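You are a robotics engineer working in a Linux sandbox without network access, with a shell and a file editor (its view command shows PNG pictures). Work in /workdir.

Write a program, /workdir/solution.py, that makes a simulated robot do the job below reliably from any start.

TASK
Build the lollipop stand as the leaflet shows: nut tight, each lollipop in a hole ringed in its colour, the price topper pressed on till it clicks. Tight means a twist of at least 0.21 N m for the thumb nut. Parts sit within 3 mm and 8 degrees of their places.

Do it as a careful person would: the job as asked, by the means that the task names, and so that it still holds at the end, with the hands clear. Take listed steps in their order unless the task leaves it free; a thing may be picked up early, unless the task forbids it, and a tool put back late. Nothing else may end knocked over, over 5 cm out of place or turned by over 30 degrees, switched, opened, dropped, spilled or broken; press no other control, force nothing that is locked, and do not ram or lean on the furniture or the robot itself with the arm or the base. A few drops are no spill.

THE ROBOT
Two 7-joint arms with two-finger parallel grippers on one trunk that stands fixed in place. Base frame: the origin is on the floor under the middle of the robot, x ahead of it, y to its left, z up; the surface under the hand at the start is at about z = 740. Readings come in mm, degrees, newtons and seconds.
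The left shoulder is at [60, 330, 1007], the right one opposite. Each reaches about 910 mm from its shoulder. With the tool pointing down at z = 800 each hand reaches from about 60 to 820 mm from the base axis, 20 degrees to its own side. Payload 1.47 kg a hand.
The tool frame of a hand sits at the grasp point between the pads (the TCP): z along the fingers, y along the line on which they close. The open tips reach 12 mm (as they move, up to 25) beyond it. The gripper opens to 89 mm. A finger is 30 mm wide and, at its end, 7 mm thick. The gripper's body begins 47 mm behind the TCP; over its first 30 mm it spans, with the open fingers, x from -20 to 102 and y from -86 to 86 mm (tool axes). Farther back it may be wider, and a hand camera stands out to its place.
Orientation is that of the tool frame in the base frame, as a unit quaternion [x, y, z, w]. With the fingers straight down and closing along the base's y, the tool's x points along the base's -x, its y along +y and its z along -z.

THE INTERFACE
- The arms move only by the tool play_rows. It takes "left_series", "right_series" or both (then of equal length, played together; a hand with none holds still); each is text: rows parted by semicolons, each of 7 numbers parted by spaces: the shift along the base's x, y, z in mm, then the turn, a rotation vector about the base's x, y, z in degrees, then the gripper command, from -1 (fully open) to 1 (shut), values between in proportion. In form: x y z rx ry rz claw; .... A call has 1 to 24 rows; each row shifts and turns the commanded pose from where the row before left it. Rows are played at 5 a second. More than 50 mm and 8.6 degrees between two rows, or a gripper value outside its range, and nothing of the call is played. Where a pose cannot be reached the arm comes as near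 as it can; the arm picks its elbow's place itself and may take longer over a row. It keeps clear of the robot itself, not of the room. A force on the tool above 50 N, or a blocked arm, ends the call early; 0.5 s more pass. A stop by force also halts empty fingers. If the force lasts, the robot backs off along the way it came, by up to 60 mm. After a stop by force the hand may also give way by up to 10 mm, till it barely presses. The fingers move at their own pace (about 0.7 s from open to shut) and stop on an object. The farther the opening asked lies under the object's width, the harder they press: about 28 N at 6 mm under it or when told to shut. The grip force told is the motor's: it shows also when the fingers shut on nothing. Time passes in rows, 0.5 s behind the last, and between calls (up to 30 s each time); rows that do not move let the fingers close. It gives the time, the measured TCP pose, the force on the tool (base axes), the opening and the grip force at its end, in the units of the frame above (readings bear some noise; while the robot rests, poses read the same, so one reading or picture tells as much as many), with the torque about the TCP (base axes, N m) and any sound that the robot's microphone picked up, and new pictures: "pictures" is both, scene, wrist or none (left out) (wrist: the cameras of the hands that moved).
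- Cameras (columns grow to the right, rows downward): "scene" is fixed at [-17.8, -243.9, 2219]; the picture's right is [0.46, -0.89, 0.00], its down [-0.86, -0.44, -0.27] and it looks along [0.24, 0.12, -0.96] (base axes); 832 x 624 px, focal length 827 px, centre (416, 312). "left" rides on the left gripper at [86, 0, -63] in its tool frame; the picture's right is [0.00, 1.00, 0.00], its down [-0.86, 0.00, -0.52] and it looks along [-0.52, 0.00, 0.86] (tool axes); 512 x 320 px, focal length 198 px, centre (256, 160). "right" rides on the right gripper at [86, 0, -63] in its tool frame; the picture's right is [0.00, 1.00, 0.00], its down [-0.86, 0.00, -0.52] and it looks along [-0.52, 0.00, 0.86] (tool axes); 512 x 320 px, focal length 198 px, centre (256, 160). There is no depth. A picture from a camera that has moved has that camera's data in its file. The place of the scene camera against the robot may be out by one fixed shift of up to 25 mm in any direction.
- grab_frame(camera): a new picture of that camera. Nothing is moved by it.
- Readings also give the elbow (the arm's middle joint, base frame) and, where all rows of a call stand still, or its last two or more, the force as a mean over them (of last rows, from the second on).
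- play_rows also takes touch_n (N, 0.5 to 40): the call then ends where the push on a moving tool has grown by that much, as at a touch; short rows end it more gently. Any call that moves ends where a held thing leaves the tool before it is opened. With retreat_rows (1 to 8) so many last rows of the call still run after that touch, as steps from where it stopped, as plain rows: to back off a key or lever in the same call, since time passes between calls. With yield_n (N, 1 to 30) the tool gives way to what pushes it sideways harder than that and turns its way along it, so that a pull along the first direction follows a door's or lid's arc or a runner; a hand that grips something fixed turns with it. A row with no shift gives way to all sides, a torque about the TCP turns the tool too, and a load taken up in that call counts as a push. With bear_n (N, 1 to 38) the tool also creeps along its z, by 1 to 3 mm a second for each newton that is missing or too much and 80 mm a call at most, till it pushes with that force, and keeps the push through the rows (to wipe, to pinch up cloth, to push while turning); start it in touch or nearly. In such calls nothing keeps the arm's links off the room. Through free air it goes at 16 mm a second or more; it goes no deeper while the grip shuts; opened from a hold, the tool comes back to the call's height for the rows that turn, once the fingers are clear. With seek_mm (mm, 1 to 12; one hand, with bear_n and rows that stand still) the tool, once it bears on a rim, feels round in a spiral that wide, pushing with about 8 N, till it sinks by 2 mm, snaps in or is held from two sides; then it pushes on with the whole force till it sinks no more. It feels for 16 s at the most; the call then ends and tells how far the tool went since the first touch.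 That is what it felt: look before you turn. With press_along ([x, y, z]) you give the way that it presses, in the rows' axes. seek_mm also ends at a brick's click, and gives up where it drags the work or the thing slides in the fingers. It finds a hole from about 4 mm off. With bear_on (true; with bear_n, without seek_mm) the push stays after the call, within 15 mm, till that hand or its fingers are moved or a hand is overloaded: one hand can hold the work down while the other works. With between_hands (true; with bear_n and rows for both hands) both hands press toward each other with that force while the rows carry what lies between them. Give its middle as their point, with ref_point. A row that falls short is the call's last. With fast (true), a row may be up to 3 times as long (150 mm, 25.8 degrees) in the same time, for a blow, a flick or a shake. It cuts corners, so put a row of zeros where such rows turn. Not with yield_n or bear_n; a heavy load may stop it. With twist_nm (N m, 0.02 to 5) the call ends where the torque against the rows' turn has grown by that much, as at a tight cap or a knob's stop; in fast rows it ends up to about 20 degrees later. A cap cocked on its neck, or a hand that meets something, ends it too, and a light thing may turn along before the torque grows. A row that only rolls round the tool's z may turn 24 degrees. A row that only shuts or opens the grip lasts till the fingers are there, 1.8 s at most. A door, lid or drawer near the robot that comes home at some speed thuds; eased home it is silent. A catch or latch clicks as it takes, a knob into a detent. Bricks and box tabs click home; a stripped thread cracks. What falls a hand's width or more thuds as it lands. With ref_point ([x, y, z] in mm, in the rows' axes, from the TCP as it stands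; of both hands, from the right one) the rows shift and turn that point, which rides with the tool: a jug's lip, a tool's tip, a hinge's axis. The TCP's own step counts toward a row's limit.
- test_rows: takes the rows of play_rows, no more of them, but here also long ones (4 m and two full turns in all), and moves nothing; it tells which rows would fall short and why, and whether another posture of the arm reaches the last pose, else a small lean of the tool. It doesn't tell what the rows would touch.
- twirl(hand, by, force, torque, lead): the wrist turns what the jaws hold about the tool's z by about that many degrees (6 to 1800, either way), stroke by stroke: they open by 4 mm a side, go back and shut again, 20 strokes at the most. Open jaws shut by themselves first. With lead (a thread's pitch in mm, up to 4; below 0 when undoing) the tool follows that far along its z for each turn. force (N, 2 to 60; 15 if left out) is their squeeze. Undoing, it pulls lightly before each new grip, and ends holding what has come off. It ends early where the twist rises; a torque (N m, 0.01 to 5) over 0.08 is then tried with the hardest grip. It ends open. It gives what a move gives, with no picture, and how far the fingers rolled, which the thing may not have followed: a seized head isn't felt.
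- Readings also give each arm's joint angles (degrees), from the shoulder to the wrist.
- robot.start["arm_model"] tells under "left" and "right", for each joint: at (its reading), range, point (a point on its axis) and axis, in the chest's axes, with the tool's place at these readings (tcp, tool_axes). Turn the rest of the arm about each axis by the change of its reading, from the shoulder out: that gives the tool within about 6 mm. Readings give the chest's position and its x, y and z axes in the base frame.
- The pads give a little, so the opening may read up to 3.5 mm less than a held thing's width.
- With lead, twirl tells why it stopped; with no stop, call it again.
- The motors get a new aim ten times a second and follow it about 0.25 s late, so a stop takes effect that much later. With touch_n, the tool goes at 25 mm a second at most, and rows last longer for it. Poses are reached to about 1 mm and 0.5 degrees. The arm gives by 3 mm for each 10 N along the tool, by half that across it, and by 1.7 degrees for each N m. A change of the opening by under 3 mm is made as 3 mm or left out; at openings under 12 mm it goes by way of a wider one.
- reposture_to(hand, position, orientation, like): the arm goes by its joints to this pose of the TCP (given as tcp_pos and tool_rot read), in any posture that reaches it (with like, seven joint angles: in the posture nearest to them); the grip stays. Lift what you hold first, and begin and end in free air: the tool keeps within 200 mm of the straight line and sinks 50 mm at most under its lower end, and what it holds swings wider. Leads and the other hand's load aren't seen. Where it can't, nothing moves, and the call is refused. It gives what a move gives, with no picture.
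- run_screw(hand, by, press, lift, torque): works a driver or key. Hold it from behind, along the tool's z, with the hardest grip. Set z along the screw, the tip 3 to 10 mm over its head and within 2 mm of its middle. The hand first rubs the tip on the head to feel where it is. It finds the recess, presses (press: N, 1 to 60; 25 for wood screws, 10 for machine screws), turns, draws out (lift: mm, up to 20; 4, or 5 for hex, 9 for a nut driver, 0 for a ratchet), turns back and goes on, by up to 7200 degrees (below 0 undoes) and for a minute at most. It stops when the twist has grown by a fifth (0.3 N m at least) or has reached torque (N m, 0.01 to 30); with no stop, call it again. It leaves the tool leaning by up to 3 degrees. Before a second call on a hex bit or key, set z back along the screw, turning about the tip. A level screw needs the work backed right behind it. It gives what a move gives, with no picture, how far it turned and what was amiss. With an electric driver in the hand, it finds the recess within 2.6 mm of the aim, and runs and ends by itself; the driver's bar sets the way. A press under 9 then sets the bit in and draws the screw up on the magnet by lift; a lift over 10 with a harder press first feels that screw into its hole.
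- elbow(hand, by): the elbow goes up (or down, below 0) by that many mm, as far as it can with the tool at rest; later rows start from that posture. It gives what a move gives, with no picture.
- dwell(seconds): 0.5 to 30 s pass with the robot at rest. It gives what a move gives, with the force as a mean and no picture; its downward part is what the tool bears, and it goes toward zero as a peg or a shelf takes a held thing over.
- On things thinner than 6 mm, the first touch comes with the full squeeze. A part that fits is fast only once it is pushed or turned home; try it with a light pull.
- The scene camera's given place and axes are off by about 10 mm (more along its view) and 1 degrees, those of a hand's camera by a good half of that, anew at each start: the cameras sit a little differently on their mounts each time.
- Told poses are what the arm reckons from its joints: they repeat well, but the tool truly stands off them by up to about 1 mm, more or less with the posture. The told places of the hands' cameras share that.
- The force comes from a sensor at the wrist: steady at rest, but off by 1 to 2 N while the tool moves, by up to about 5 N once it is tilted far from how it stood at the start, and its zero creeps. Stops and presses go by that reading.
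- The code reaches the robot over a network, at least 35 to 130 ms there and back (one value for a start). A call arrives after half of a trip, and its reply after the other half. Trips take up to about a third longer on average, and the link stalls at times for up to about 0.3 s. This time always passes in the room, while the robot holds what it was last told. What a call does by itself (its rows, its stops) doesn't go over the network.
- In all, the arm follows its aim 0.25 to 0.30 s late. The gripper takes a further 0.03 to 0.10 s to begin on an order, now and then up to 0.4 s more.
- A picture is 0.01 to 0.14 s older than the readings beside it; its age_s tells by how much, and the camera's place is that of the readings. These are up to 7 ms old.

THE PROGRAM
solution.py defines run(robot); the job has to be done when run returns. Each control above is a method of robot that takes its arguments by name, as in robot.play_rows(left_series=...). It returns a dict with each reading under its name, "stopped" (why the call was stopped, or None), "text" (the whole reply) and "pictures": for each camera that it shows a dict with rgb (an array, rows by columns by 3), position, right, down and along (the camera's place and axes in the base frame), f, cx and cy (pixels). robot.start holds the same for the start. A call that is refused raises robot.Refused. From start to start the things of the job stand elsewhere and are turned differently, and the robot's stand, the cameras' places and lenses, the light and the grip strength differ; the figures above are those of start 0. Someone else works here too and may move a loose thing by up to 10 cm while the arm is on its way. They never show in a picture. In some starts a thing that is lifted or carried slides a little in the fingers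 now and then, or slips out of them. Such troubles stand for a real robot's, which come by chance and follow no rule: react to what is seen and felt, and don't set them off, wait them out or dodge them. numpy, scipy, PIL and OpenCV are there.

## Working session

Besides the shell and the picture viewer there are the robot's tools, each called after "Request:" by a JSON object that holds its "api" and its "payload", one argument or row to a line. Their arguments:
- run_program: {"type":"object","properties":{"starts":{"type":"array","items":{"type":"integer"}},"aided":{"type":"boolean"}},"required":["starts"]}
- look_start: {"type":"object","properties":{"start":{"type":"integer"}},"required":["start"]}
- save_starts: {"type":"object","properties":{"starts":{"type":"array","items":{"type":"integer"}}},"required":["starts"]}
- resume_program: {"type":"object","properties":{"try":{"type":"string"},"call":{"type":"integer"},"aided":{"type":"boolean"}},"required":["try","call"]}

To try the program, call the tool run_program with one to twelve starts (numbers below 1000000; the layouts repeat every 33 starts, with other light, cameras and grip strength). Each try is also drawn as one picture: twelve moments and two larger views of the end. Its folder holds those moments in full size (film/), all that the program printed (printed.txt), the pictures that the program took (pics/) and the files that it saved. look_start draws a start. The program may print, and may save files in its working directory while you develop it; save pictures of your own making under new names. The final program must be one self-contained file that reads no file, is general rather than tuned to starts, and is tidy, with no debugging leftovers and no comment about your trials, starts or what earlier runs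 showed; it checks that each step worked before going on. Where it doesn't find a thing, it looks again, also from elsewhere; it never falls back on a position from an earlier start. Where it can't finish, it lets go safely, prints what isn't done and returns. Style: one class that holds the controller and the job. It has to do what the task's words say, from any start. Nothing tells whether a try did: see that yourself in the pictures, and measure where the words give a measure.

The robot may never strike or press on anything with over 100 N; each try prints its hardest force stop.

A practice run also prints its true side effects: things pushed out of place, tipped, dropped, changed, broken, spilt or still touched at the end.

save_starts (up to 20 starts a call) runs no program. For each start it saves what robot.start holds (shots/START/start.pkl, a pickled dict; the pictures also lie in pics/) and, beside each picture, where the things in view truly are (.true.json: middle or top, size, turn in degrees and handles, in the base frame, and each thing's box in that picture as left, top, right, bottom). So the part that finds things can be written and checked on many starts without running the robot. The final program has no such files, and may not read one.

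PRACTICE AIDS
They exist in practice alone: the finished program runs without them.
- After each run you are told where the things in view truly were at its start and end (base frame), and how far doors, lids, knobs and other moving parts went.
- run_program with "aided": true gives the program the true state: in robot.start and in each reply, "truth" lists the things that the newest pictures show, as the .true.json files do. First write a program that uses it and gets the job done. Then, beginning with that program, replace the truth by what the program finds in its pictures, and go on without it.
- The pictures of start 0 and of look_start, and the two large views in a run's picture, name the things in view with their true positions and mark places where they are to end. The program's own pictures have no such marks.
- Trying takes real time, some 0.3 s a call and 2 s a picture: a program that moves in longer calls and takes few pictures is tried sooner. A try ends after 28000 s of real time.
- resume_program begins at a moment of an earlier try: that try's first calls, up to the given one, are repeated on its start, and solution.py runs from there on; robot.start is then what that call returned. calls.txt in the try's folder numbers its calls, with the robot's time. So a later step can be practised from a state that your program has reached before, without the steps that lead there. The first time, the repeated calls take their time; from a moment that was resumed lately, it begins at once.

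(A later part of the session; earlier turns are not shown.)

```bash
cd /workdir; cat src/e_planning.py
```

```text
# ---------------------------------------------------------------- planning

HOVER = 75.0
HUB = 18.0


def compose(pose, local):
    return pose[0] + pose[1] @ local[0], pose[1] @ local[1]


def inverse(pose):
    return -pose[0] @ pose[1], pose[1].T


def pose_of(thing):
    return thing.place, thing.rot


def put(thing, pose):
    return altered(thing, place=pose[0], rot=pose[1])


def raised(pose, height):
    return pose[0] + height * UP, pose[1]


def backed(pose, distance):
    return pose[0] - distance * pose[1][:, 2], pose[1]


def clearance(pose, gap, solid):
    """How far the gripper keeps from a solid, up to 30 mm."""
    local = (solid[:, :3] - pose[0]) @ pose[1]
    near = np.all((local > vec(-95, -120, -295)) & (local < vec(150, 120, 65)), 1)
    low, high = gripper_boxes(gap).transpose(1, 0, 2)
    outside = np.maximum(np.maximum(low - local[near, None], local[near, None] - high), 0)
    return np.min(norm(outside) - solid[near, 3:], initial=30.0)


def arm_clearance(arm, joints, solid):
    """How far the forearm and the wrist keep from a solid, for each row of joint angles."""
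    place, rot, points, _ = forward(arm, np.radians(joints))
    tall = solid[solid[:, 2] > TABLE + 90]
    if not len(tall):
        return np.full(len(joints), np.inf)
    bones = np.concatenate([np.linspace(points[:, 3], points[:, 5], 9), np.linspace(points[:, 5], place - 200 * rot[:, :, 2], 4)])
    return cKDTree(tall[:, :3]).query(bones)[0].min(0) - 62


def gripper_corners(gap):
    return np.concatenate([box_corners(low, high) for low, high in gripper_boxes(gap)])


def gripper_solid(pose, gap):
    points = [np.stack(np.meshgrid(*(np.linspace(a, b, int((b - a) / 12) + 2) for a, b in zip(low, high))), -1).reshape(-1, 3)
              for low, high in gripper_boxes(gap)]
    return placed(beads(np.concatenate(points)), *pose)


def above(pose, gaps, floor):
    """The pose, raised as far as it takes to keep the gripper over a floor at these openings."""
    lowest = pose[0][2] + min((gripper_corners(gap) @ pose[1][2]).min() for gap in gaps)
    return raised(pose, max(floor - lowest, 0.0))


def tightness(room, wanted=8.0, least=1.5):
    """The cost of having only so much room."""
    return np.where(room < least, np.inf, 6 * (np.maximum(wanted - room, 0) / wanted) ** 2)


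def reach_costs(arm, poses, solid, lift=0.0):
    """What it costs an arm to take each of some poses, and to stand that much higher."""
    places, rots = (np.array(part) for part in zip(*poses))
    joints, costs = postures(arm, places, rots)
    able = np.flatnonzero(np.isfinite(costs))
    if len(able):
        costs[able] += tightness(arm_clearance(arm, joints[able], solid), 30, 5)
        if lift:
            costs[able] = np.maximum(costs[able], postures(arm, places[able] + lift * UP, rots[able])[1])
    return costs


def descent_room(pose, opening, width, solid):
    """The least room that the gripper has as it comes straight down to a pose and closes."""
    solid = solid[norm(solid[:, :2] - pose[0][:2]) < 300]
    room = min(clearance(pose, gap, solid) for gap in (opening, (opening + width) / 2, width))
    for height in (8, 18, 30, 50, 75, 110, 150):
        if room > 0 and pose[0][2] + height < solid[:, 2].max(initial=0) + 60:
            room = min(room, clearance(raised(pose, height), opening, solid))
    return room


def make_grasp(pose, opening, width, cost, **more):
    return SimpleNamespace(pose=pose, opening=opening, width=width, cost=cost, **more)


def upright_grip(kind, place, yaw, lean):
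    """The tool's pose round an upright part whose origin is at a place."""
    rot = tool_axes(yaw, lean)
    floor = place[2] + HUB * (kind in RINGS) + 2
    pad = vec(max(lean / 3, -8) if lean <= 0 else 1, 0, 24)
    return above((vec(place[0], place[1], floor - 20) - rot @ pad, rot), [30], floor)


def upright_grasps(thing, leans):
    width = 32.0 if thing.kind in ("large tier", "small tier", "collar") else 29.7
    return [make_grasp(upright_grip(thing.kind, thing.place, yaw, lean), opening, width, cost + 0.5 * rank, yaw=yaw, lean=lean)
            for rank, lean in enumerate(leans) for yaw in range(0, 360, 10) for opening, cost in ((50, 0), (40, 1.5))]


def crosswise_poses(thing, along, depth, gaps):
    """Tool poses, each with a cost, that close across a lying thing's axis at a point along it."""
    way = thing.rot[:, 2]
    for yaw in azimuth(way) + vec(0, 180):
        for lean in (0, 12, -12, 24, -24, 36, -36):
            for roll in (0, 8, -8, 16, -16):
                rot = turn(roll * way) @ tool_axes(yaw, lean)
                pose = above((thing.place + along * way - (25 - depth) * rot[:, 2], rot), gaps, TABLE + 1.5)
                yield pose, (np.degrees(np.arcsin(way @ rot[:, 2])) / 22) ** 2 + (lean / 30) ** 2 + (roll / 10) ** 2


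def stick_grasps(thing):
    grasps, own = [], placed(thing.solid[:4], *pose_of(thing))
    stick = thing.place + np.arange(25, STICK)[:, None] * thing.rot[:, 2]
    for along, dear in ((43, 0.0), (53, 0.6), (63, 1.5)):
        for opening, depth, narrow in ((26, 14, 0.0), (16, 9, 2.0)):
            for pose, cost in crosswise_poses(thing, along, depth, (opening, 4)):
                local = (stick - pose[0]) @ pose[1]
                bite = np.sum((np.abs(local[:, 0]) < 14) & (local[:, 2] < 23))
                if bite >= 10 and np.abs(local[int(along) - 25, 1]) < opening / 2 - 4.5 and clearance(pose, 4, own) > 0.5:
                    grasps.append(make_grasp(pose, opening, 4.0, cost + dear + narrow + (28 - bite) / 8))
    return grasps


def head_grasps(thing):
    grasps = []
    for yaw in azimuth(thing.rot[:, 2]) + np.array([0, 15, -15, 30, -30])[:, None] + vec(0, 180):
        for side in yaw:
            for lean in (0, 15, -15, 30, -30, 45, -45):
                for roll in (0, 15, -15, 28, -28):
                    rot = tool_axes(side, lean) @ turn(roll * EX)
                    pose = above((thing.place - 15 * rot[:, 2], rot), (38, 25), TABLE + 1.5)
                    x, y, z = (thing.place - pose[0]) @ rot
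                    if z < 21 and abs(x) < 9 and abs(y) < 3:
                        grasps.append(make_grasp(pose, 38, 2 * HEAD, 2 + (lean / 30) ** 2 + (roll / 15) ** 2))
    return grasps


def socket_grasps(thing):
    sign = placed(thing.solid[thing.solid[:, 2] > 40], *pose_of(thing))
    return [make_grasp(pose, opening, 25.0, cost + narrow) for opening, narrow in ((44, 0.0), (35, 1.5))
            for pose, cost in crosswise_poses(thing, 7, 11, (opening, 25))
            if ((thing.place + 7 * thing.rot[:, 2] - pose[0]) @ pose[1])[2] < 21 and clearance(pose, 25, sign) > 4]


def lengthwise_grasps(thing):
    """Grasps that need no room beside a lying thing: they close along its head or socket, one finger over its stem."""
    way, level = thing.rot[:, 2], heading(azimuth(thing.rot[:, 2]))
    if thing.kind == "topper":
        middle, width, opening, least, slopes, skews = 7, 14.0, 26, -7, [np.degrees(np.arcsin(way[2]))], [0]
    else:
        middle, width, opening, least, slopes, skews = 0, 2 * HEAD, 33, -3.8, (20, 14, 7, 0), (0, 15, -15, 35, -35)
    centre, grasps = thing.place + middle * way, []
    stem = placed(thing.solid[thing.solid[:, 3] > 0][1:], *pose_of(thing))
    for slope, skew, side, lean in product(slopes, skews, (90, -90), (0, 12, -12, 24, -24)):
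        rot = turn(slope * np.cross(level, UP)) @ tool_axes(azimuth(way) + side + skew, lean)
        for aside in (0, 7, -7):
            for bite in np.arange(4, least, -1.0):
                pose = centre - rot @ vec(aside, 0, tip_reach(width) - bite), rot
                if above(pose, [opening], TABLE + 1.5)[0][2] == pose[0][2] and clearance(pose, width, stem) > 0.4:
                    grasps.append(make_grasp(pose, opening, width, 5 + (4 - bite) / 2 + abs(lean) / 20 + abs(aside) / 10))
                    break
    return grasps


def all_grasps(thing):
    """Every way of taking a thing that serves to move it."""
    if thing.kind in COLOURS:
        return stick_grasps(thing) + head_grasps(thing) + lengthwise_grasps(thing)
    if thing.kind == "topper":
        return socket_grasps(thing) + lengthwise_grasps(thing)
    return upright_grasps(thing, (0, -12, 15, -24, 30, -35, 42))


def best_grasp(arms, grasps, solid, sequel=lambda hand, grasp: (0.0, None), limit=np.inf):
    """The cheapest grasp that a hand can reach and has room for, or None.

    The sequel gives the cost of what follows a grasp, and the plan for it."""
    if not grasps:
        return None
    options = [(cost + grasp.cost, hand, grasp) for hand, arm in arms.items()
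               for cost, grasp in zip(reach_costs(arm, [g.pose for g in grasps], solid, HOVER), grasps)]
    best = None
    for cost, hand, grasp in sorted(options, key=lambda option: option[0]):
        if cost >= limit:
            break
        later, plan = sequel(hand, grasp)
        if cost + later < limit:
            cost += later + tightness(descent_room(grasp.pose, grasp.opening, grasp.width, solid))
            if cost < limit:
                best, limit = altered(grasp, hand=hand, cost=float(cost), plan=plan), cost
    return best


def delivery_costs(arm, poses, gap, solid, lift):
    """What it costs an arm to bring a thing down to each of some tool poses and to open there."""
    costs = reach_costs(arm, poses, solid, lift)
    for k in np.flatnonzero(np.isfinite(costs)):
        costs[k] += tightness(min(clearance(raised(poses[k], height), gap, solid) for height in (0, 25)))
    return costs


def blindness(poses, targets, solid):
    """The cost of how nearly the view from each tool pose's camera to its target is blocked."""
    eyes = np.array([place + rot @ CAMERA for place, rot in poses])
    rays = targets + np.arange(30, 150, 5.0)[:, None, None] * unit(eyes - targets)
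    away, nearest = cKDTree(solid[:, :3]).query(rays)
    return tightness((away - solid[nearest, 3]).min(0), 18, 9)


def axial_grip(kind, lean):
    """A lollipop's or the topper's pose in the hand that sets it upright with this lean of the tool."""
    rot = turn(lean * EY)
    if kind == "topper":
        return 10 * UP + SIGN * rot[:, 2], rot @ turn(180 * EY)
    return 15 * UP, rot


def taking_poses(kind, giving, lean):
    """The poses in which the second hand may take a thing from the first; all in the thing's frame."""
    if kind == "topper":
        turns = [np.eye(3), turn(180 * UP)]
    else:
        turns = [frame(UP, giving[1][:, 2])]
    return [compose((0 * UP, rot), inverse(axial_grip(kind, lean))) for rot in turns]


def passing_room(giving, opening, taking):
    """The room between two grippers that hold one thing, as the second comes on and the first opens."""
    first = gripper_solid(giving, opening)
    return min(clearance(backed(taking, distance), 45, first) for distance in (0, 30))


def meeting(arms, giver, held, taking, solid):
    """The giving hand's pose at which both arms meet most easily, low over a free part of the table."""
    taker, taking = OTHER[giver], compose(pose_of(held), taking)
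    pair = frame(UP + taking[1][:, 2], UP - taking[1][:, 2])
    options = [(vec(x, y, z), skew) for x in (340, 400, 460, 520) for y in range(-250, 301, 50)
               for z in (860, 910, 970, 1040) for skew in (0, 25, -25)]
    rots = {skew: frame(-UP, heading(skew - 90 * SIDE[giver])) @ pair.T for skew in (0, 25, -25)}
    poses = [(middle - rots[skew] @ held.place, rots[skew]) for middle, skew in options]
    costs = np.array([(z - 860) / 90 + ((x - 460) / 80) ** 2 + (y / 300) ** 2 + abs(skew) / 40 for (x, y, z), skew in options])
    costs += reach_costs(arms[giver], poses, solid) + reach_costs(arms[taker], [compose(p, taking) for p in poses], solid)
    tree, best, limit = cKDTree(solid[:, :3]), None, np.inf
    for k in np.argsort(costs):
        if costs[k] >= limit:
            break
        carried = solid_of([put(held, compose(poses[k], pose_of(held)))])[:, :3]
        tools = [poses[k], compose(poses[k], taking)]
        room = min(tree.query(carried)[0].min() - 20, *(clearance(tool, 45, solid) for tool in tools),
                   *(tool[0][2] + (gripper_corners(45) @ tool[1][2]).min() - TABLE for tool in tools))
        under = solid[norm(solid[:, :2] - options[k][0][:2]) < 70, 2].max(initial=TABLE) - TABLE
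        cost = costs[k] + tightness(room, 30, 12) + min(under / 25, 3)
        if cost < limit:
            best, limit = poses[k], cost
    return best


def at_rest(thing):
    """A thing as it lies once it is let go on the bare table."""
    way, lying = thing.rot[:, 2], thing.kind in LYING
    rot = swing(way, directions(azimuth(way), RESTING)[0] if lying else UP) @ thing.rot
    return put(thing, (vec(*thing.place[:2], TABLE + HEAD * lying), rot))


def setting_down(held, tool, gap):
    """The tool's height and axes at which what it holds comes nearest to rest on the table."""
    rots = [swing(tool[1] @ held.rot[:, 2], UP) @ tool[1]]
    if held.kind in LYING:
        rots = [tool_axes(0, lean) for lean in sorted(range(-69, 46, 3), key=abs)] + [tool[1]]
    load, options = solid_of([held]), []
    for rank, rot in enumerate(rots):
        heights = load[:, :3] @ rot[2]
        lowest = min((heights - load[:, 3]).min(), (gripper_corners(min(gap, held.width)) @ rot[2]).min() - 0.5)
        options.append((heights.mean() - lowest + 0.1 * rank, TABLE - lowest, rot))
    return min(options, key=lambda option: option[0])[1:]


def free_spot(arms, hand, users, held, tool, gap, solid, axis):
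    """The tool's pose that lays a held thing on a free spot, away from the stand's axis and in the users' easy reach."""
    height, rot = setting_down(held, tool, gap)
    body = placed(solid_of([held]), 0 * UP, rot)
    middle = (body[:, :3].min(0) + body[:, :3].max(0)) / 2 * vec(1, 1, 0)
    size = norm(body[:, :2] - middle[:2]).max()
    spots = grid_points(vec(330 + min(size, 70), -480), vec(700, 700), 20, height).reshape(-1, 3)
    costs = tightness(cKDTree(solid[:, :2]).query(spots[:, :2])[0] - size, 60, 10) + norm(spots - tool[0]) / 400
    costs += tightness(norm(spots[:, :2] - axis[:2]) - size - 92, 110, 30)
    for user in users:
        far = norm(spots[:, :2] - arms[user].points[0, :2])
        costs += (np.maximum(far - 560, 0) / 70) ** 2 + (np.maximum(330 - far, 0) / 60) ** 2 + 30 * (far > 690)
    best, limit = None, np.inf
    for k in np.argsort(costs)[:200]:
        if costs[k] < limit:
            poses = [(spots[k] - spin @ middle, spin @ rot) for spin in turn(np.arange(0, 360, 20.0)[:, None] * UP)]
            total = costs[k] + delivery_costs(arms[hand], poses, gap, solid, HOVER)
            if total.min() < limit:
                best, limit = poses[total.argmin()], total.min()
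    return best


def viewpoints(arm, target, distance, count, solid):
    """Tool poses, in the order to take them, from which the hand's camera looks at a target from several sides."""
    options = [(yaw, lean) for lean in (0, -15, -30) for yaw in range(0, 360, 10)]
    poses = []
    for yaw, lean in options:
        rot = tool_axes(yaw, lean)
        aside = 25 * (-1) ** (yaw // 10)
        poses.append((target - rot @ (CAMERA + aside * EY + distance * vec(-0.52, 0, 0.86)), rot))
    yaws, leans = np.array(options).T
    costs = 3 * reach_costs(arm, poses, solid) - leans / 10
    for k in np.flatnonzero(np.isfinite(costs)):
        costs[k] += tightness(clearance(poses[k], FULL_GAP, solid), 25, 12)
    chosen = []
    while len(chosen) < count and np.isfinite(costs.min()):
        chosen.append(costs.argmin())
        apart_by = yaws - yaws[chosen[-1]]
        costs += 5 * np.exp(-(wrap(apart_by) / 45) ** 2) + 1.5 * np.exp(-(wrap(apart_by, 90) / 12) ** 2)
        costs[chosen[-1]] = np.inf
    return sorted((poses[k] for k in chosen), key=lambda pose: postures(arm, *pose)[0][0, 6])
```

```bash
cd /workdir; cat src/m_motion.py src/n_seeing.py
```

```text
# ----------------------------------------------------------------- the job

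# The parts in the leaflet's order, each with its seat's height over the table and the tool's leans that clear the post.
COLUMN = (("spacer", 16, (35, 39)), ("large tier", 38, (30, 34)), ("spacer", 80, (22, 28)),
          ("small tier", 102, (0, -12, 12)), ("collar", 140, (0, -10, 10)), ("nut", 149, (0,)))
TAPER = (110, 137)
PITCH, TIGHT = 1.25, 0.3
PATIENCE = 7
GAUGES = ("foot", "large tier", "small tier")
# Passes over the table: x, the cameras' yaw, and the left hand's y at each stop; the right hand keeps 600 from it.
SURVEYS = (((470, 235, (100, 290, 480)), (570, 120, (560, 370, 180))),
           ((340, 130, (520, 340, 160)), (450, 200, (60, 240, 420))),
           ((380, 180, (110, 330, 550)), (600, 170, (460, 290, 120))))


class Setback(Exception):
    """A step has failed in a way that a fresh look may mend."""


class StandBuilder:
    """The controller of both arms, and the job."""

    def __init__(self, robot):
        self.robot = robot
        self.state = dict(robot.start)
        chest, chest_axes = np.array(self.state["chest position"]), np.array(self.state["chest axes"])
        self.arms = {h: arm_from_model(robot.start["arm_model"][h], chest, chest_axes) for h in HANDS}
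        self.aim = {h: self.pose(h) for h in HANDS}
        self.gap = dict.fromkeys(HANDS, FULL_GAP)
        self.held = dict.fromkeys(HANDS)
        self.mounts = {h: np.zeros(6) for h in HANDS}
        self.balance = {}
        self.references = []
        self.loose = []
        self.stack = []
        self.planted = {}
        self.sighted = set()
        self.sounds = ""
        self.tight = False

    # ------------------------------------------------------------ controller

    def pose(self, hand):
        return np.array(self.state[f"{hand}_tcp_pos"]), Rotation.from_quat(self.state[f"{hand}_tool_rot"]).as_matrix()

    def opening(self, hand):
        return self.state[f"{hand}_finger_gap"]

    def call(self, control, **options):
        try:
            reply = getattr(self.robot, control)(**options)
        except self.robot.Refused as refusal:
            raise Setback(f"{control} was refused ({refusal})") from refusal
        self.state.update(reply)
        self.sounds += "".join(line for line in reply["text"].split("\n") if line.startswith("heard"))
        return reply

    def steps(self, hand, path, step, sweep):
        """Cuts a path of poses into steps of at most step mm and sweep degrees; gives the pose after each."""
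        poses = [self.aim[hand]]
        for place, rot in path:
            start, start_rot = poses[-1]
            spin = rotvec(rot @ start_rot.T)
            count = max(1, int(np.ceil(max(norm(place - start) / step, norm(spin) / sweep))))
            poses += [(start + s * (place - start), turn(s * spin) @ start_rot) for s in np.arange(1, count + 1) / count]
        return poses[1:]

    def rows(self, hand, poses):
        claw = 1 - 2 * self.gap[hand] / FULL_GAP
        rows = [np.r_[b[0] - a[0], rotvec(b[1] @ a[1].T), claw] for a, b in zip([self.aim[hand], *poses], poses)]
        return "; ".join(" ".join(f"{value:.4f}" for value in row) for row in rows)

    def play(self, paths, step=48.0, sweep=8.4, rest=0, look=False, **options):
        """Plays a path of poses for each hand named. Gives why it was stopped, if it was."""
        series = {h: self.steps(h, path, step, sweep) for h, path in paths.items()}
        length = max(len(poses) for poses in series.values()) + max(rest, look)
        for first in range(0, length, 24):
            part = {h: (poses + poses[-1:] * length)[first:min(first + 24, length)] for h, poses in series.items()}
            texts = {f"{h}_series": self.rows(h, poses) for h, poses in part.items()}
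            pictures = "wrist" if look and first + 24 >= length else "none"
            stopped = self.call("play_rows", pictures=pictures, **texts, **options)["stopped"]
            for hand, poses in part.items():
                self.aim[hand] = self.commanded(hand, poses, stopped, options)
            if stopped or any(norm(self.aim[h][0] - poses[-1][0]) > 1 for h, poses in part.items()):
                break
        return stopped

    def commanded(self, hand, poses, stopped, options):
        """The pose that the next rows will start from."""
        place, rot = self.pose(hand)
        if "bear_n" in options or stopped and "on the row's line" not in stopped:
            return place, rot
        if stopped:
            start, way = self.aim[hand][0], unit(poses[-1][0] - self.aim[hand][0])
            return start + way * ((place - start) @ way), min(poses, key=lambda pose: norm(pose[0] - place))[1]
        return (place, rot) if "out of reach" in self.state["text"] or not self.stands_at(hand, poses[-1]) else poses[-1]

    def stands_at(self, hand, pose):
        place, rot = self.pose(hand)
        return norm(place - pose[0]) < 6 and norm(rotvec(rot @ pose[1].T)) < 4

    def move(self, hand, pose=None, **options):
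        """Moves a hand in a straight line."""
        return self.play({hand: [pose or self.aim[hand]]}, **options)

    def shift(self, hand, by, **options):
        return self.move(hand, (self.aim[hand][0] + by, self.aim[hand][1]), **options)

    def grip(self, hand, gap, **options):
        """Drives the fingers to an opening, and waits for them."""
        self.gap[hand] = float(np.clip(gap, 0, FULL_GAP))
        self.move(hand, **options)

    def settle(self, hand, pose, point=0 * UP):
        """Moves a hand to a pose, and corrects it till a point of the tool truly stands plumb with its place."""
        self.move(hand, pose, step=12, rest=1)
        for _ in range(2):
            error = (compose(pose, (point, np.eye(3)))[0] - compose(self.pose(hand), (point, np.eye(3)))[0]) * vec(1, 1, 0)
            if norm(error) < 0.7:
                break
            self.shift(hand, 0.65 * error, rest=1)

    def route(self, hand, pose, height=0.0, insets=(0, 0), bulge=0.0):
        """A path to a pose that turns the wrist the way round which its joints allow.

        It keeps to a height but for a share of its length at each end, and bulges toward the robot."""
        (start, start_rot), (place, rot) = self.aim[hand], pose
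        arm, now = self.arms[hand], np.array(self.state[f"{hand}_joint angles"])
        between = forward(arm, np.radians(np.linspace(now, postures(arm, place, rot)[0][0], 12)))[1]
        yaws = np.unwrap([split_rotation(r)[1] for r in [start_rot, *between, rot]], period=360)
        first, last = np.r_[split_rotation(start_rot)[0], yaws[0]], np.r_[split_rotation(rot)[0], yaws[-1]]
        count = int(np.ceil(max((norm(place - start) + 2 * bulge) / 45, norm(last - first) / 8, 1 + 3 * any(insets))))
        path = []
        for s in np.linspace(0, 1, count + 1):
            point, angles = start + s * (place - start) - bulge * np.sin(np.pi * s) * EX, first + s * (last - first)
            point[2] += max(height - point[2], 0) * min([1] + [way / inset for way, inset in zip((s, 1 - s), insets) if inset])
            path.append((point, turn(angles[:3]) @ tool_axes(angles[3])))
        return path[int(path[0][0][2] < start[2] + 0.5):] + [pose] * int(path[-1][0][2] > place[2] + 0.5)

    def room_along(self, hand, poses, solid, tree):
        """The room that a hand, its arm and its load have at each of some poses; and which poses are out of reach."""
        joints, costs = postures(self.arms[hand], *(np.array(part) for part in zip(*poses)))
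        gaps = {self.gap[hand], self.opening(hand)} if self.held[hand] is None else {self.opening(hand)}
        room = np.array([min(clearance(pose, gap, solid) for gap in gaps) for pose in poses])
        if self.held[hand] is not None:
            load = solid_of([self.held[hand]])
            load = load[::len(load) // 150 + 1]
            for k, pose in enumerate(poses):
                body = placed(load, *pose)
                away, nearest = tree.query(body[:, :3])
                room[k] = min(room[k], (np.minimum(away - solid[nearest, 3], body[:, 2] - TABLE) - body[:, 3]).min())
        able = np.isfinite(costs)
        return np.minimum(room, np.where(able, arm_clearance(self.arms[hand], joints, solid), np.inf)), ~able

    def in_reach(self, hand, path):
        """Asks the robot whether an arm can follow a path from where it stands."""
        poses = self.steps(hand, path, 48, 8.4)
        poses = [poses[k] for k in np.unique(np.linspace(0, len(poses) - 1, 24).round().astype(int))]
        return "fall short" not in self.call("test_rows", **{f"{hand}_series": self.rows(hand, poses)})["text"]

    def free_way(self, hand, pose):
        """The lowest path to a pose that is free and in reach, or None."""
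        other = OTHER[hand]
        solid = np.r_[self.solid(), gripper_solid(self.pose(other), self.opening(other)),
                      solid_of([self.carried(other)] if self.held[other] is not None else [])]
        tree = cKDTree(solid[:, :3])
        wanted = min(18, self.room_along(hand, [self.aim[hand], pose], solid, tree)[0].min() - 1)
        low = min(self.aim[hand][0][2], pose[0][2])
        ways = [()] + [(height, insets, bulge) for bulge in (0, 110) for height in range(880, 1200, 55) if height > low
                       for insets in ((0.3, 0.3), (0, 0), (0, 0.6), (0.6, 0))]
        best, limit = None, np.inf
        for rank, way in enumerate(ways):
            if 0.05 * rank >= limit:
                break
            path = self.route(hand, pose, *way)
            room, beyond = self.room_along(hand, self.steps(hand, path, 24, 9), solid, tree)
            cost = 0.05 * rank + 0.3 * beyond.sum() + max(wanted - room.min(), 0) * 0.5
            if cost < limit and room.min() > min(wanted, 3) and self.in_reach(hand, path):
                best, limit = path, cost
        return best

    def travel(self, hand, pose, **options):
        """Takes a hand to a pose through free air; where its arm cannot get there from here, by way of its parking place."""
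        for detour in (self.swivel(hand) > 70 and self.held[hand] is None, True):
            if detour:
                self.park(hand)
            path = self.free_way(hand, pose)
            if path is not None:
                stopped = self.play({hand: path}, **options)
                self.check_load(hand)
                if stopped:
                    raise self.mishap(hand, pose, f"the {hand} hand met something on its way")
                if self.stands_at(hand, pose):
                    return
        raise self.mishap(hand, pose, f"the {hand} hand finds no way to where it is needed")

    def swivel(self, hand):
        return abs(self.state[f"{hand}_joint angles"][2])

    def mishap(self, hand, pose, what):
        """A setback at a pose, which later plans are to shun."""
        self.arms[hand].mishaps.append(pose)
        return Setback(what)

    def park(self, hand):
        """Takes a hand out of the other's way, and straightens its arm's posture."""
        pose = vec(310, 560 * SIDE[hand], 1040), tool_axes(180 + 35 * SIDE[hand])
        if norm(self.aim[hand][0] - pose[0]) > 10:
            path = self.free_way(hand, pose)
            if path is not None:
                self.play({hand: path})
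            if not self.stands_at(hand, pose):
                inward = (self.arms[hand].points[0] - self.aim[hand][0]) * vec(1, 1, 0)
                self.shift(hand, max(1120 - self.aim[hand][0][2], 0) * UP + unit(inward) * max(norm(inward) - 480, 0))
        if self.swivel(hand) > 30 or not self.stands_at(hand, pose):
            self.repose(hand, pose)
        self.check_load(hand)

    def repose(self, hand, pose):
        """Takes an arm by its joints, from high in the air, to a pose with the elbow up."""
        if self.pose(hand)[0][2] < 1030:
            raise Setback(f"the {hand} hand is stuck low over the table")
        self.call("reposture_to", hand=hand, position=pose[0].tolist(), like=postures(self.arms[hand], *pose)[0][0].tolist(),
                  orientation=Rotation.from_matrix(pose[1]).as_quat().tolist())
        self.aim[hand] = self.pose(hand)

    # ---------------------------------------------------------------- seeing

    def view(self, hand):
        """A hand camera's newest picture."""
        if hand not in (self.state["pictures"] or {}):
            self.move(hand, look=True)
        view = make_view(self.state["pictures"][hand], hand, self.pose(hand), self.opening(hand), self.mounts[hand])
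        if hand in self.balance:
            find_tones(view, self.balance[hand])
        return view

    def built(self):
        return self.stack + list(self.planted.values())

    def solid(self, without=None):
        return solid_of([t for t in self.loose + self.built() if t is not without])

    def carried(self, hand):
        """What a hand holds, where it is now."""
        return put(self.held[hand], compose(self.pose(hand), pose_of(self.held[hand])))

    def gauge(self):
        """The topmost part of the stand that shows well where the stand is."""
        return [t for t in self.stack if t.kind in GAUGES][-1]

    def follow(self, part, seen):
        """Moves all that is built along with one of its parts."""
        spin = seen.rot @ part.rot.T if norm(rotvec(seen.rot @ part.rot.T)) > 3 else np.eye(3)
        start, end = part.place * vec(1, 1, 0), seen.place * vec(1, 1, 0)
        for thing in self.built():
            thing.place, thing.rot = end + spin @ (thing.place - start), spin @ thing.rot
        part.rot = seen.rot

    def find_stand(self, views, region):
        """Finds the stand again, wherever in a region it has got to. Gives how far that is from where it was."""
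        gauge = self.gauge()
        level, was = gauge.place[2], gauge.place
        tried = [examine(views, gauge.kind, place, yaw, level=level)
                 for place, yaw in [(was, 0)] + candidates(blanked(views, self.stack[1:-1]), gauge.kind, region, 2, level)]
        seen = max(tried, key=lambda t: t.support)
        if credibility(seen) < 0.5:
            raise Setback("the stand is not to be seen")
        spin = wrap(azimuth(seen.rot[:, 0]) - azimuth(gauge.rot[:, 0]), 90) if gauge.kind in RINGS else 0
        self.follow(gauge, altered(seen, rot=turn(spin * UP) @ gauge.rot))
        return norm(gauge.place - was)

    def scan(self, passes):
        """Pictures of the table from above, taken with both hands."""
        views, solid = [], self.solid()
        self.gap = dict.fromkeys(HANDS, FULL_GAP)
        for x, yaw, stops in passes:
            for y in stops:
                height = 1010 + 50 * (len(self.stack) > len(COLUMN) + 1)
                poses = {h: (vec(x, y - 300 + 300 * SIDE[h], height), tool_axes(yaw, -31)) for h in HANDS}
                if min(clearance(pose, FULL_GAP, solid) for pose in poses.values()) > 25:
                    self.play({h: self.route(h, poses[h], height) for h in HANDS}, look=True)
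                    views += [self.view(h) for h in HANDS]
        return views

    def calibrate(self, views):
        """Learns each camera's colour cast and mounting from the first pictures of the table."""
        for hand in HANDS:
            self.balance[hand] = table_colour([v for v in views if v.hand == hand])
        for view in views:
            find_tones(view, self.balance[view.hand])
        marks = [altered(t, views=views) for t in detect(views, ("foot", "large tier", "block"), WHOLE_TABLE, rough=True)]
        fit(marks, (14, 8, 5, 3, 2), self.mounts)
        self.references = detect(views, [k for k in SEARCH if k not in COLOURS], WHOLE_TABLE)
        self.references = [t for t in self.references if t.kind not in ("leaflet", "topper", "peg block")]
        fit(self.references, (3, 2), self.mounts)

    def missing(self):
        known = [t.kind for t in self.loose + self.built()]
        return [kind for kind, count in COUNTS.items() if known.count(kind) < count]

    def count_planted(self, views):
        """Notes in which holes some views show a lollipop."""
        for hole in [*self.planted, *(hole for colour in COLOURS for hole in self.holes(colour))]:
            stands = shows(self.standing(hole), views)
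            if stands:
                self.planted[hole] = self.standing(hole)
            elif stands is False:
                self.planted.pop(hole, None)

    def survey(self):
        """Finds everything on the table; while something is missing, looks again from elsewhere."""
        views = []
        for passes in SURVEYS:
            views = views[-12:] + self.scan(passes)
            if not self.balance:
                self.calibrate(views)
            if not self.stack:
                self.stack = detect(views, ["foot"], WHOLE_TABLE)
            elif self.find_stand(views, WHOLE_TABLE) > 4:
                self.sighted.clear()
            if len(self.stack) > len(COLUMN):
                self.count_planted(views)
            known = self.loose if passes is not SURVEYS[0] else []
            self.loose = known + detect(views, [k for k in SEARCH if k != "foot"], WHOLE_TABLE, self.built() + known)
            for thing in self.loose + self.stack:
                thing.views = []
            if not self.missing():
                break

    def look_round(self, hand, target, distance, count):
        """Pictures of a place from several sides."""
        self.park(OTHER[hand])
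        self.gap[hand] = FULL_GAP
        views = []
        for pose in viewpoints(self.arms[hand], target, distance, count, self.solid()):
            self.travel(hand, pose, look=True)
            views.append(self.view(hand))
        return views

    def sight_stand(self, hand):
        """Measures with one hand's camera just where the stand is and how it is turned."""
        for _ in range(3):
            if hand in self.sighted:
                return
            axis = self.stack[0].place
            views = self.look_round(hand, axis + 90 * UP, 215 + 40 * bool(self.planted), 4)
            if self.find_stand(views, (axis[:2] - 150, axis[:2] + 150)) < 15:
                marks = [altered(t, views=views) for t in self.stack if t.kind in GAUGES][-2:]
                fit(self.references + marks, (5, 3, 2, 1.5), self.mounts)
                if credibility(marks[-1]) < 0.8:
                    raise Setback("the stand is not to be seen")
                self.references = self.references[:9] + marks
                self.follow(self.gauge(), marks[-1])
                if marks[-1].kind == "foot":
                    self.stack[0].rot = turn(post_yaw(views, self.stack[0].place) * UP)
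                self.sighted.add(hand)
        if hand not in self.sighted:
            raise Setback("the stand does not stay where it is")
```

```bash
cd /workdir; cat src/o_handling.py
```

```text
    # -------------------------------------------------------------- handling

    def check_load(self, hand):
        held = self.held[hand]
        if held is not None and self.opening(hand) < held.width - 3:
            self.held[hand] = None
            raise Setback(f"the {held.kind} has slipped out of the {hand} hand")

    def pinch(self, hand, width, **options):
        """Closes the fingers, and tells whether they have something of this width between them."""
        self.grip(hand, width - 10, **options)
        return width - 2.5 < self.opening(hand) < width + 2.5

    def pick(self, thing, grasp):
        """Takes a thing off the table, with a last look at it on the way down."""
        hand = grasp.hand
        self.park(OTHER[hand])
        self.gap[hand] = grasp.opening
        self.travel(hand, raised(grasp.pose, HOVER), look=True)
        seen = refit(thing, [self.view(hand)])
        if seen is None or norm(seen.place - thing.place) > 8:
            raise Setback(f"the {thing.kind} is not where it was")
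        if norm(seen.place - thing.place) < 2.5:
            seen.place = thing.place
        spin = turn(rotvec(seen.rot @ thing.rot.T) * UP) if thing.kind in LYING else np.eye(3)
        pose = (seen.place - thing.place) * vec(1, 1, 0) + thing.place + spin @ (grasp.pose[0] - thing.place), spin @ grasp.pose[1]
        if descent_room(pose, grasp.opening, grasp.width, self.solid(thing)) < 0:
            pose = grasp.pose
        self.move(hand, raised(pose, 32))
        self.shift(hand, (pose[0] - self.pose(hand)[0]) * vec(0.7, 0.7, 0) + (pose[0][2] - self.aim[hand][0][2]) * UP, step=5, touch_n=5)
        if self.pose(hand)[0][2] > pose[0][2] + 3:
            raise self.mishap(hand, pose, f"the fingers met something on their way to the {thing.kind}")
        if not self.pinch(hand, grasp.width, look=True):
            raise self.mishap(hand, pose, f"the fingers did not close on the {thing.kind}")
        self.loose = [t for t in self.loose if t is not thing]
        self.take(hand, seen, grasp.width)
        self.lift(hand)

    def take(self, hand, thing, width):
        """Notes how a thing sits between the fingers that have just closed on it, which centre it and line up its stem."""
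        place, rot = compose(inverse(self.pose(hand)), pose_of(thing))
        if abs(rot[1, 2]) < 0.65:
            place = place * vec(1, 0, 1)
            if thing.kind == "topper" or width < HEAD:
                rot = swing(rot[:, 2], unit(rot[:, 2] * vec(1, 0, 1))) @ rot
        self.held[hand] = altered(thing, place=place, rot=rot, width=width, views=[])

    def lift(self, hand):
        """Lifts what a hand has taken, drawing it out first if it lies under the stand's rim."""
        body, axis = solid_of([self.carried(hand)]), self.stack[0].place
        under = 98 - (norm(body[:, :2] - axis[:2]) - body[:, 3]).min()
        if len(self.stack) > 2 and under > 0 and body[:, 2].min() < TABLE + 30:
            self.shift(hand, 4 * UP)
            self.shift(hand, under * unit((self.aim[hand][0] - axis) * vec(1, 1, 0)), step=10)
        self.shift(hand, 12 * UP, step=6)
        self.shift(hand, (HOVER - 12) * UP, step=25)
        self.check_load(hand)

    def release(self, hand, gap):
        self.held[hand] = None
        self.grip(hand, gap)

    def lay_down(self, hand, users=()):
        """Lays what a hand holds on a free part of the table that the users' hands reach well."""
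        held = self.held[hand]
        gap = min(held.width + 18, 50)
        pose = free_spot(self.arms, hand, users or [hand], held, self.pose(hand), gap, self.solid(), self.stack[0].place)
        if pose is None:
            raise Setback(f"there is no room to lay the {held.kind} down")
        self.travel(hand, raised(pose, HOVER))
        self.move(hand, raised(pose, 14), step=25)
        self.move(hand, raised(pose, -6), step=3, touch_n=2.5)
        self.check_load(hand)
        self.loose.append(at_rest(self.carried(hand)))
        self.release(hand, gap)
        self.shift(hand, HOVER * UP, step=25)

    def relocate(self, thing, users):
        """Moves a thing to where it is easier to take; if no hand gets at it, moves a neighbour that is in the way."""
        for other in sorted(self.loose, key=lambda t: (t is not thing, distance(t, thing))):
            if other.kind not in FIXTURES and distance(other, thing) < 50:
                grasp = best_grasp(self.arms, all_grasps(other), self.solid(other))
                if grasp is not None:
                    self.pick(other, grasp)
                    self.lay_down(grasp.hand, users)
                    return
        raise Setback(f"no hand can take the {thing.kind}")

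    def hand_over(self, giver, lean, taking):
        """Passes a lollipop or the topper to the other hand, which takes it by its upper end."""
        taker, held = OTHER[giver], self.held[giver]
        giving = meeting(self.arms, giver, held, taking, self.solid())
        if giving is None:
            raise Setback("the hands find no place to meet")
        self.travel(giver, giving)
        width, opening, standoff = (4.5, 30, 60) if held.kind == "topper" else (2 * HEAD, 45, 45)
        self.gap[taker] = opening
        expected = pose_of(self.carried(giver))
        self.travel(taker, backed(compose(expected, taking), standoff))
        self.play({h: [self.aim[h]] for h in HANDS}, look=True)
        self.check_load(giver)
        slack = vec(3, 3, 5, 3, 3, 5) if held.kind == "topper" else vec(3, 3, 5, 0.02, 0.02, 0.02)
        seen = fit([altered(held, place=0 * UP, rot=np.eye(3), slack=slack,
                            views=[in_frame(self.view(h), *expected) for h in HANDS])], (10, 6, 3, 2))
        if seen.support < 0.3:
            raise Setback(f"the {held.kind} does not sit in the {giver} hand as it should")
        pose = compose(compose(expected, pose_of(seen)), taking)
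        self.move(taker, backed(pose, standoff - 10))
        self.shift(taker, pose[0] - self.pose(taker)[0], step=5, touch_n=4)
        if norm(self.pose(taker)[0] - pose[0]) > 4 or not self.pinch(taker, width):
            self.grip(taker, opening)
            self.move(taker, backed(self.aim[taker], standoff))
            raise Setback(f"the {taker} hand did not get hold of the {held.kind}")
        self.held[taker] = altered(put(held, axial_grip(held.kind, lean)), width=width)
        self.release(giver, held.width + 22)
        self.move(giver, backed(self.aim[giver], 60), step=20)
        self.check_load(taker)
        self.park(giver)
```

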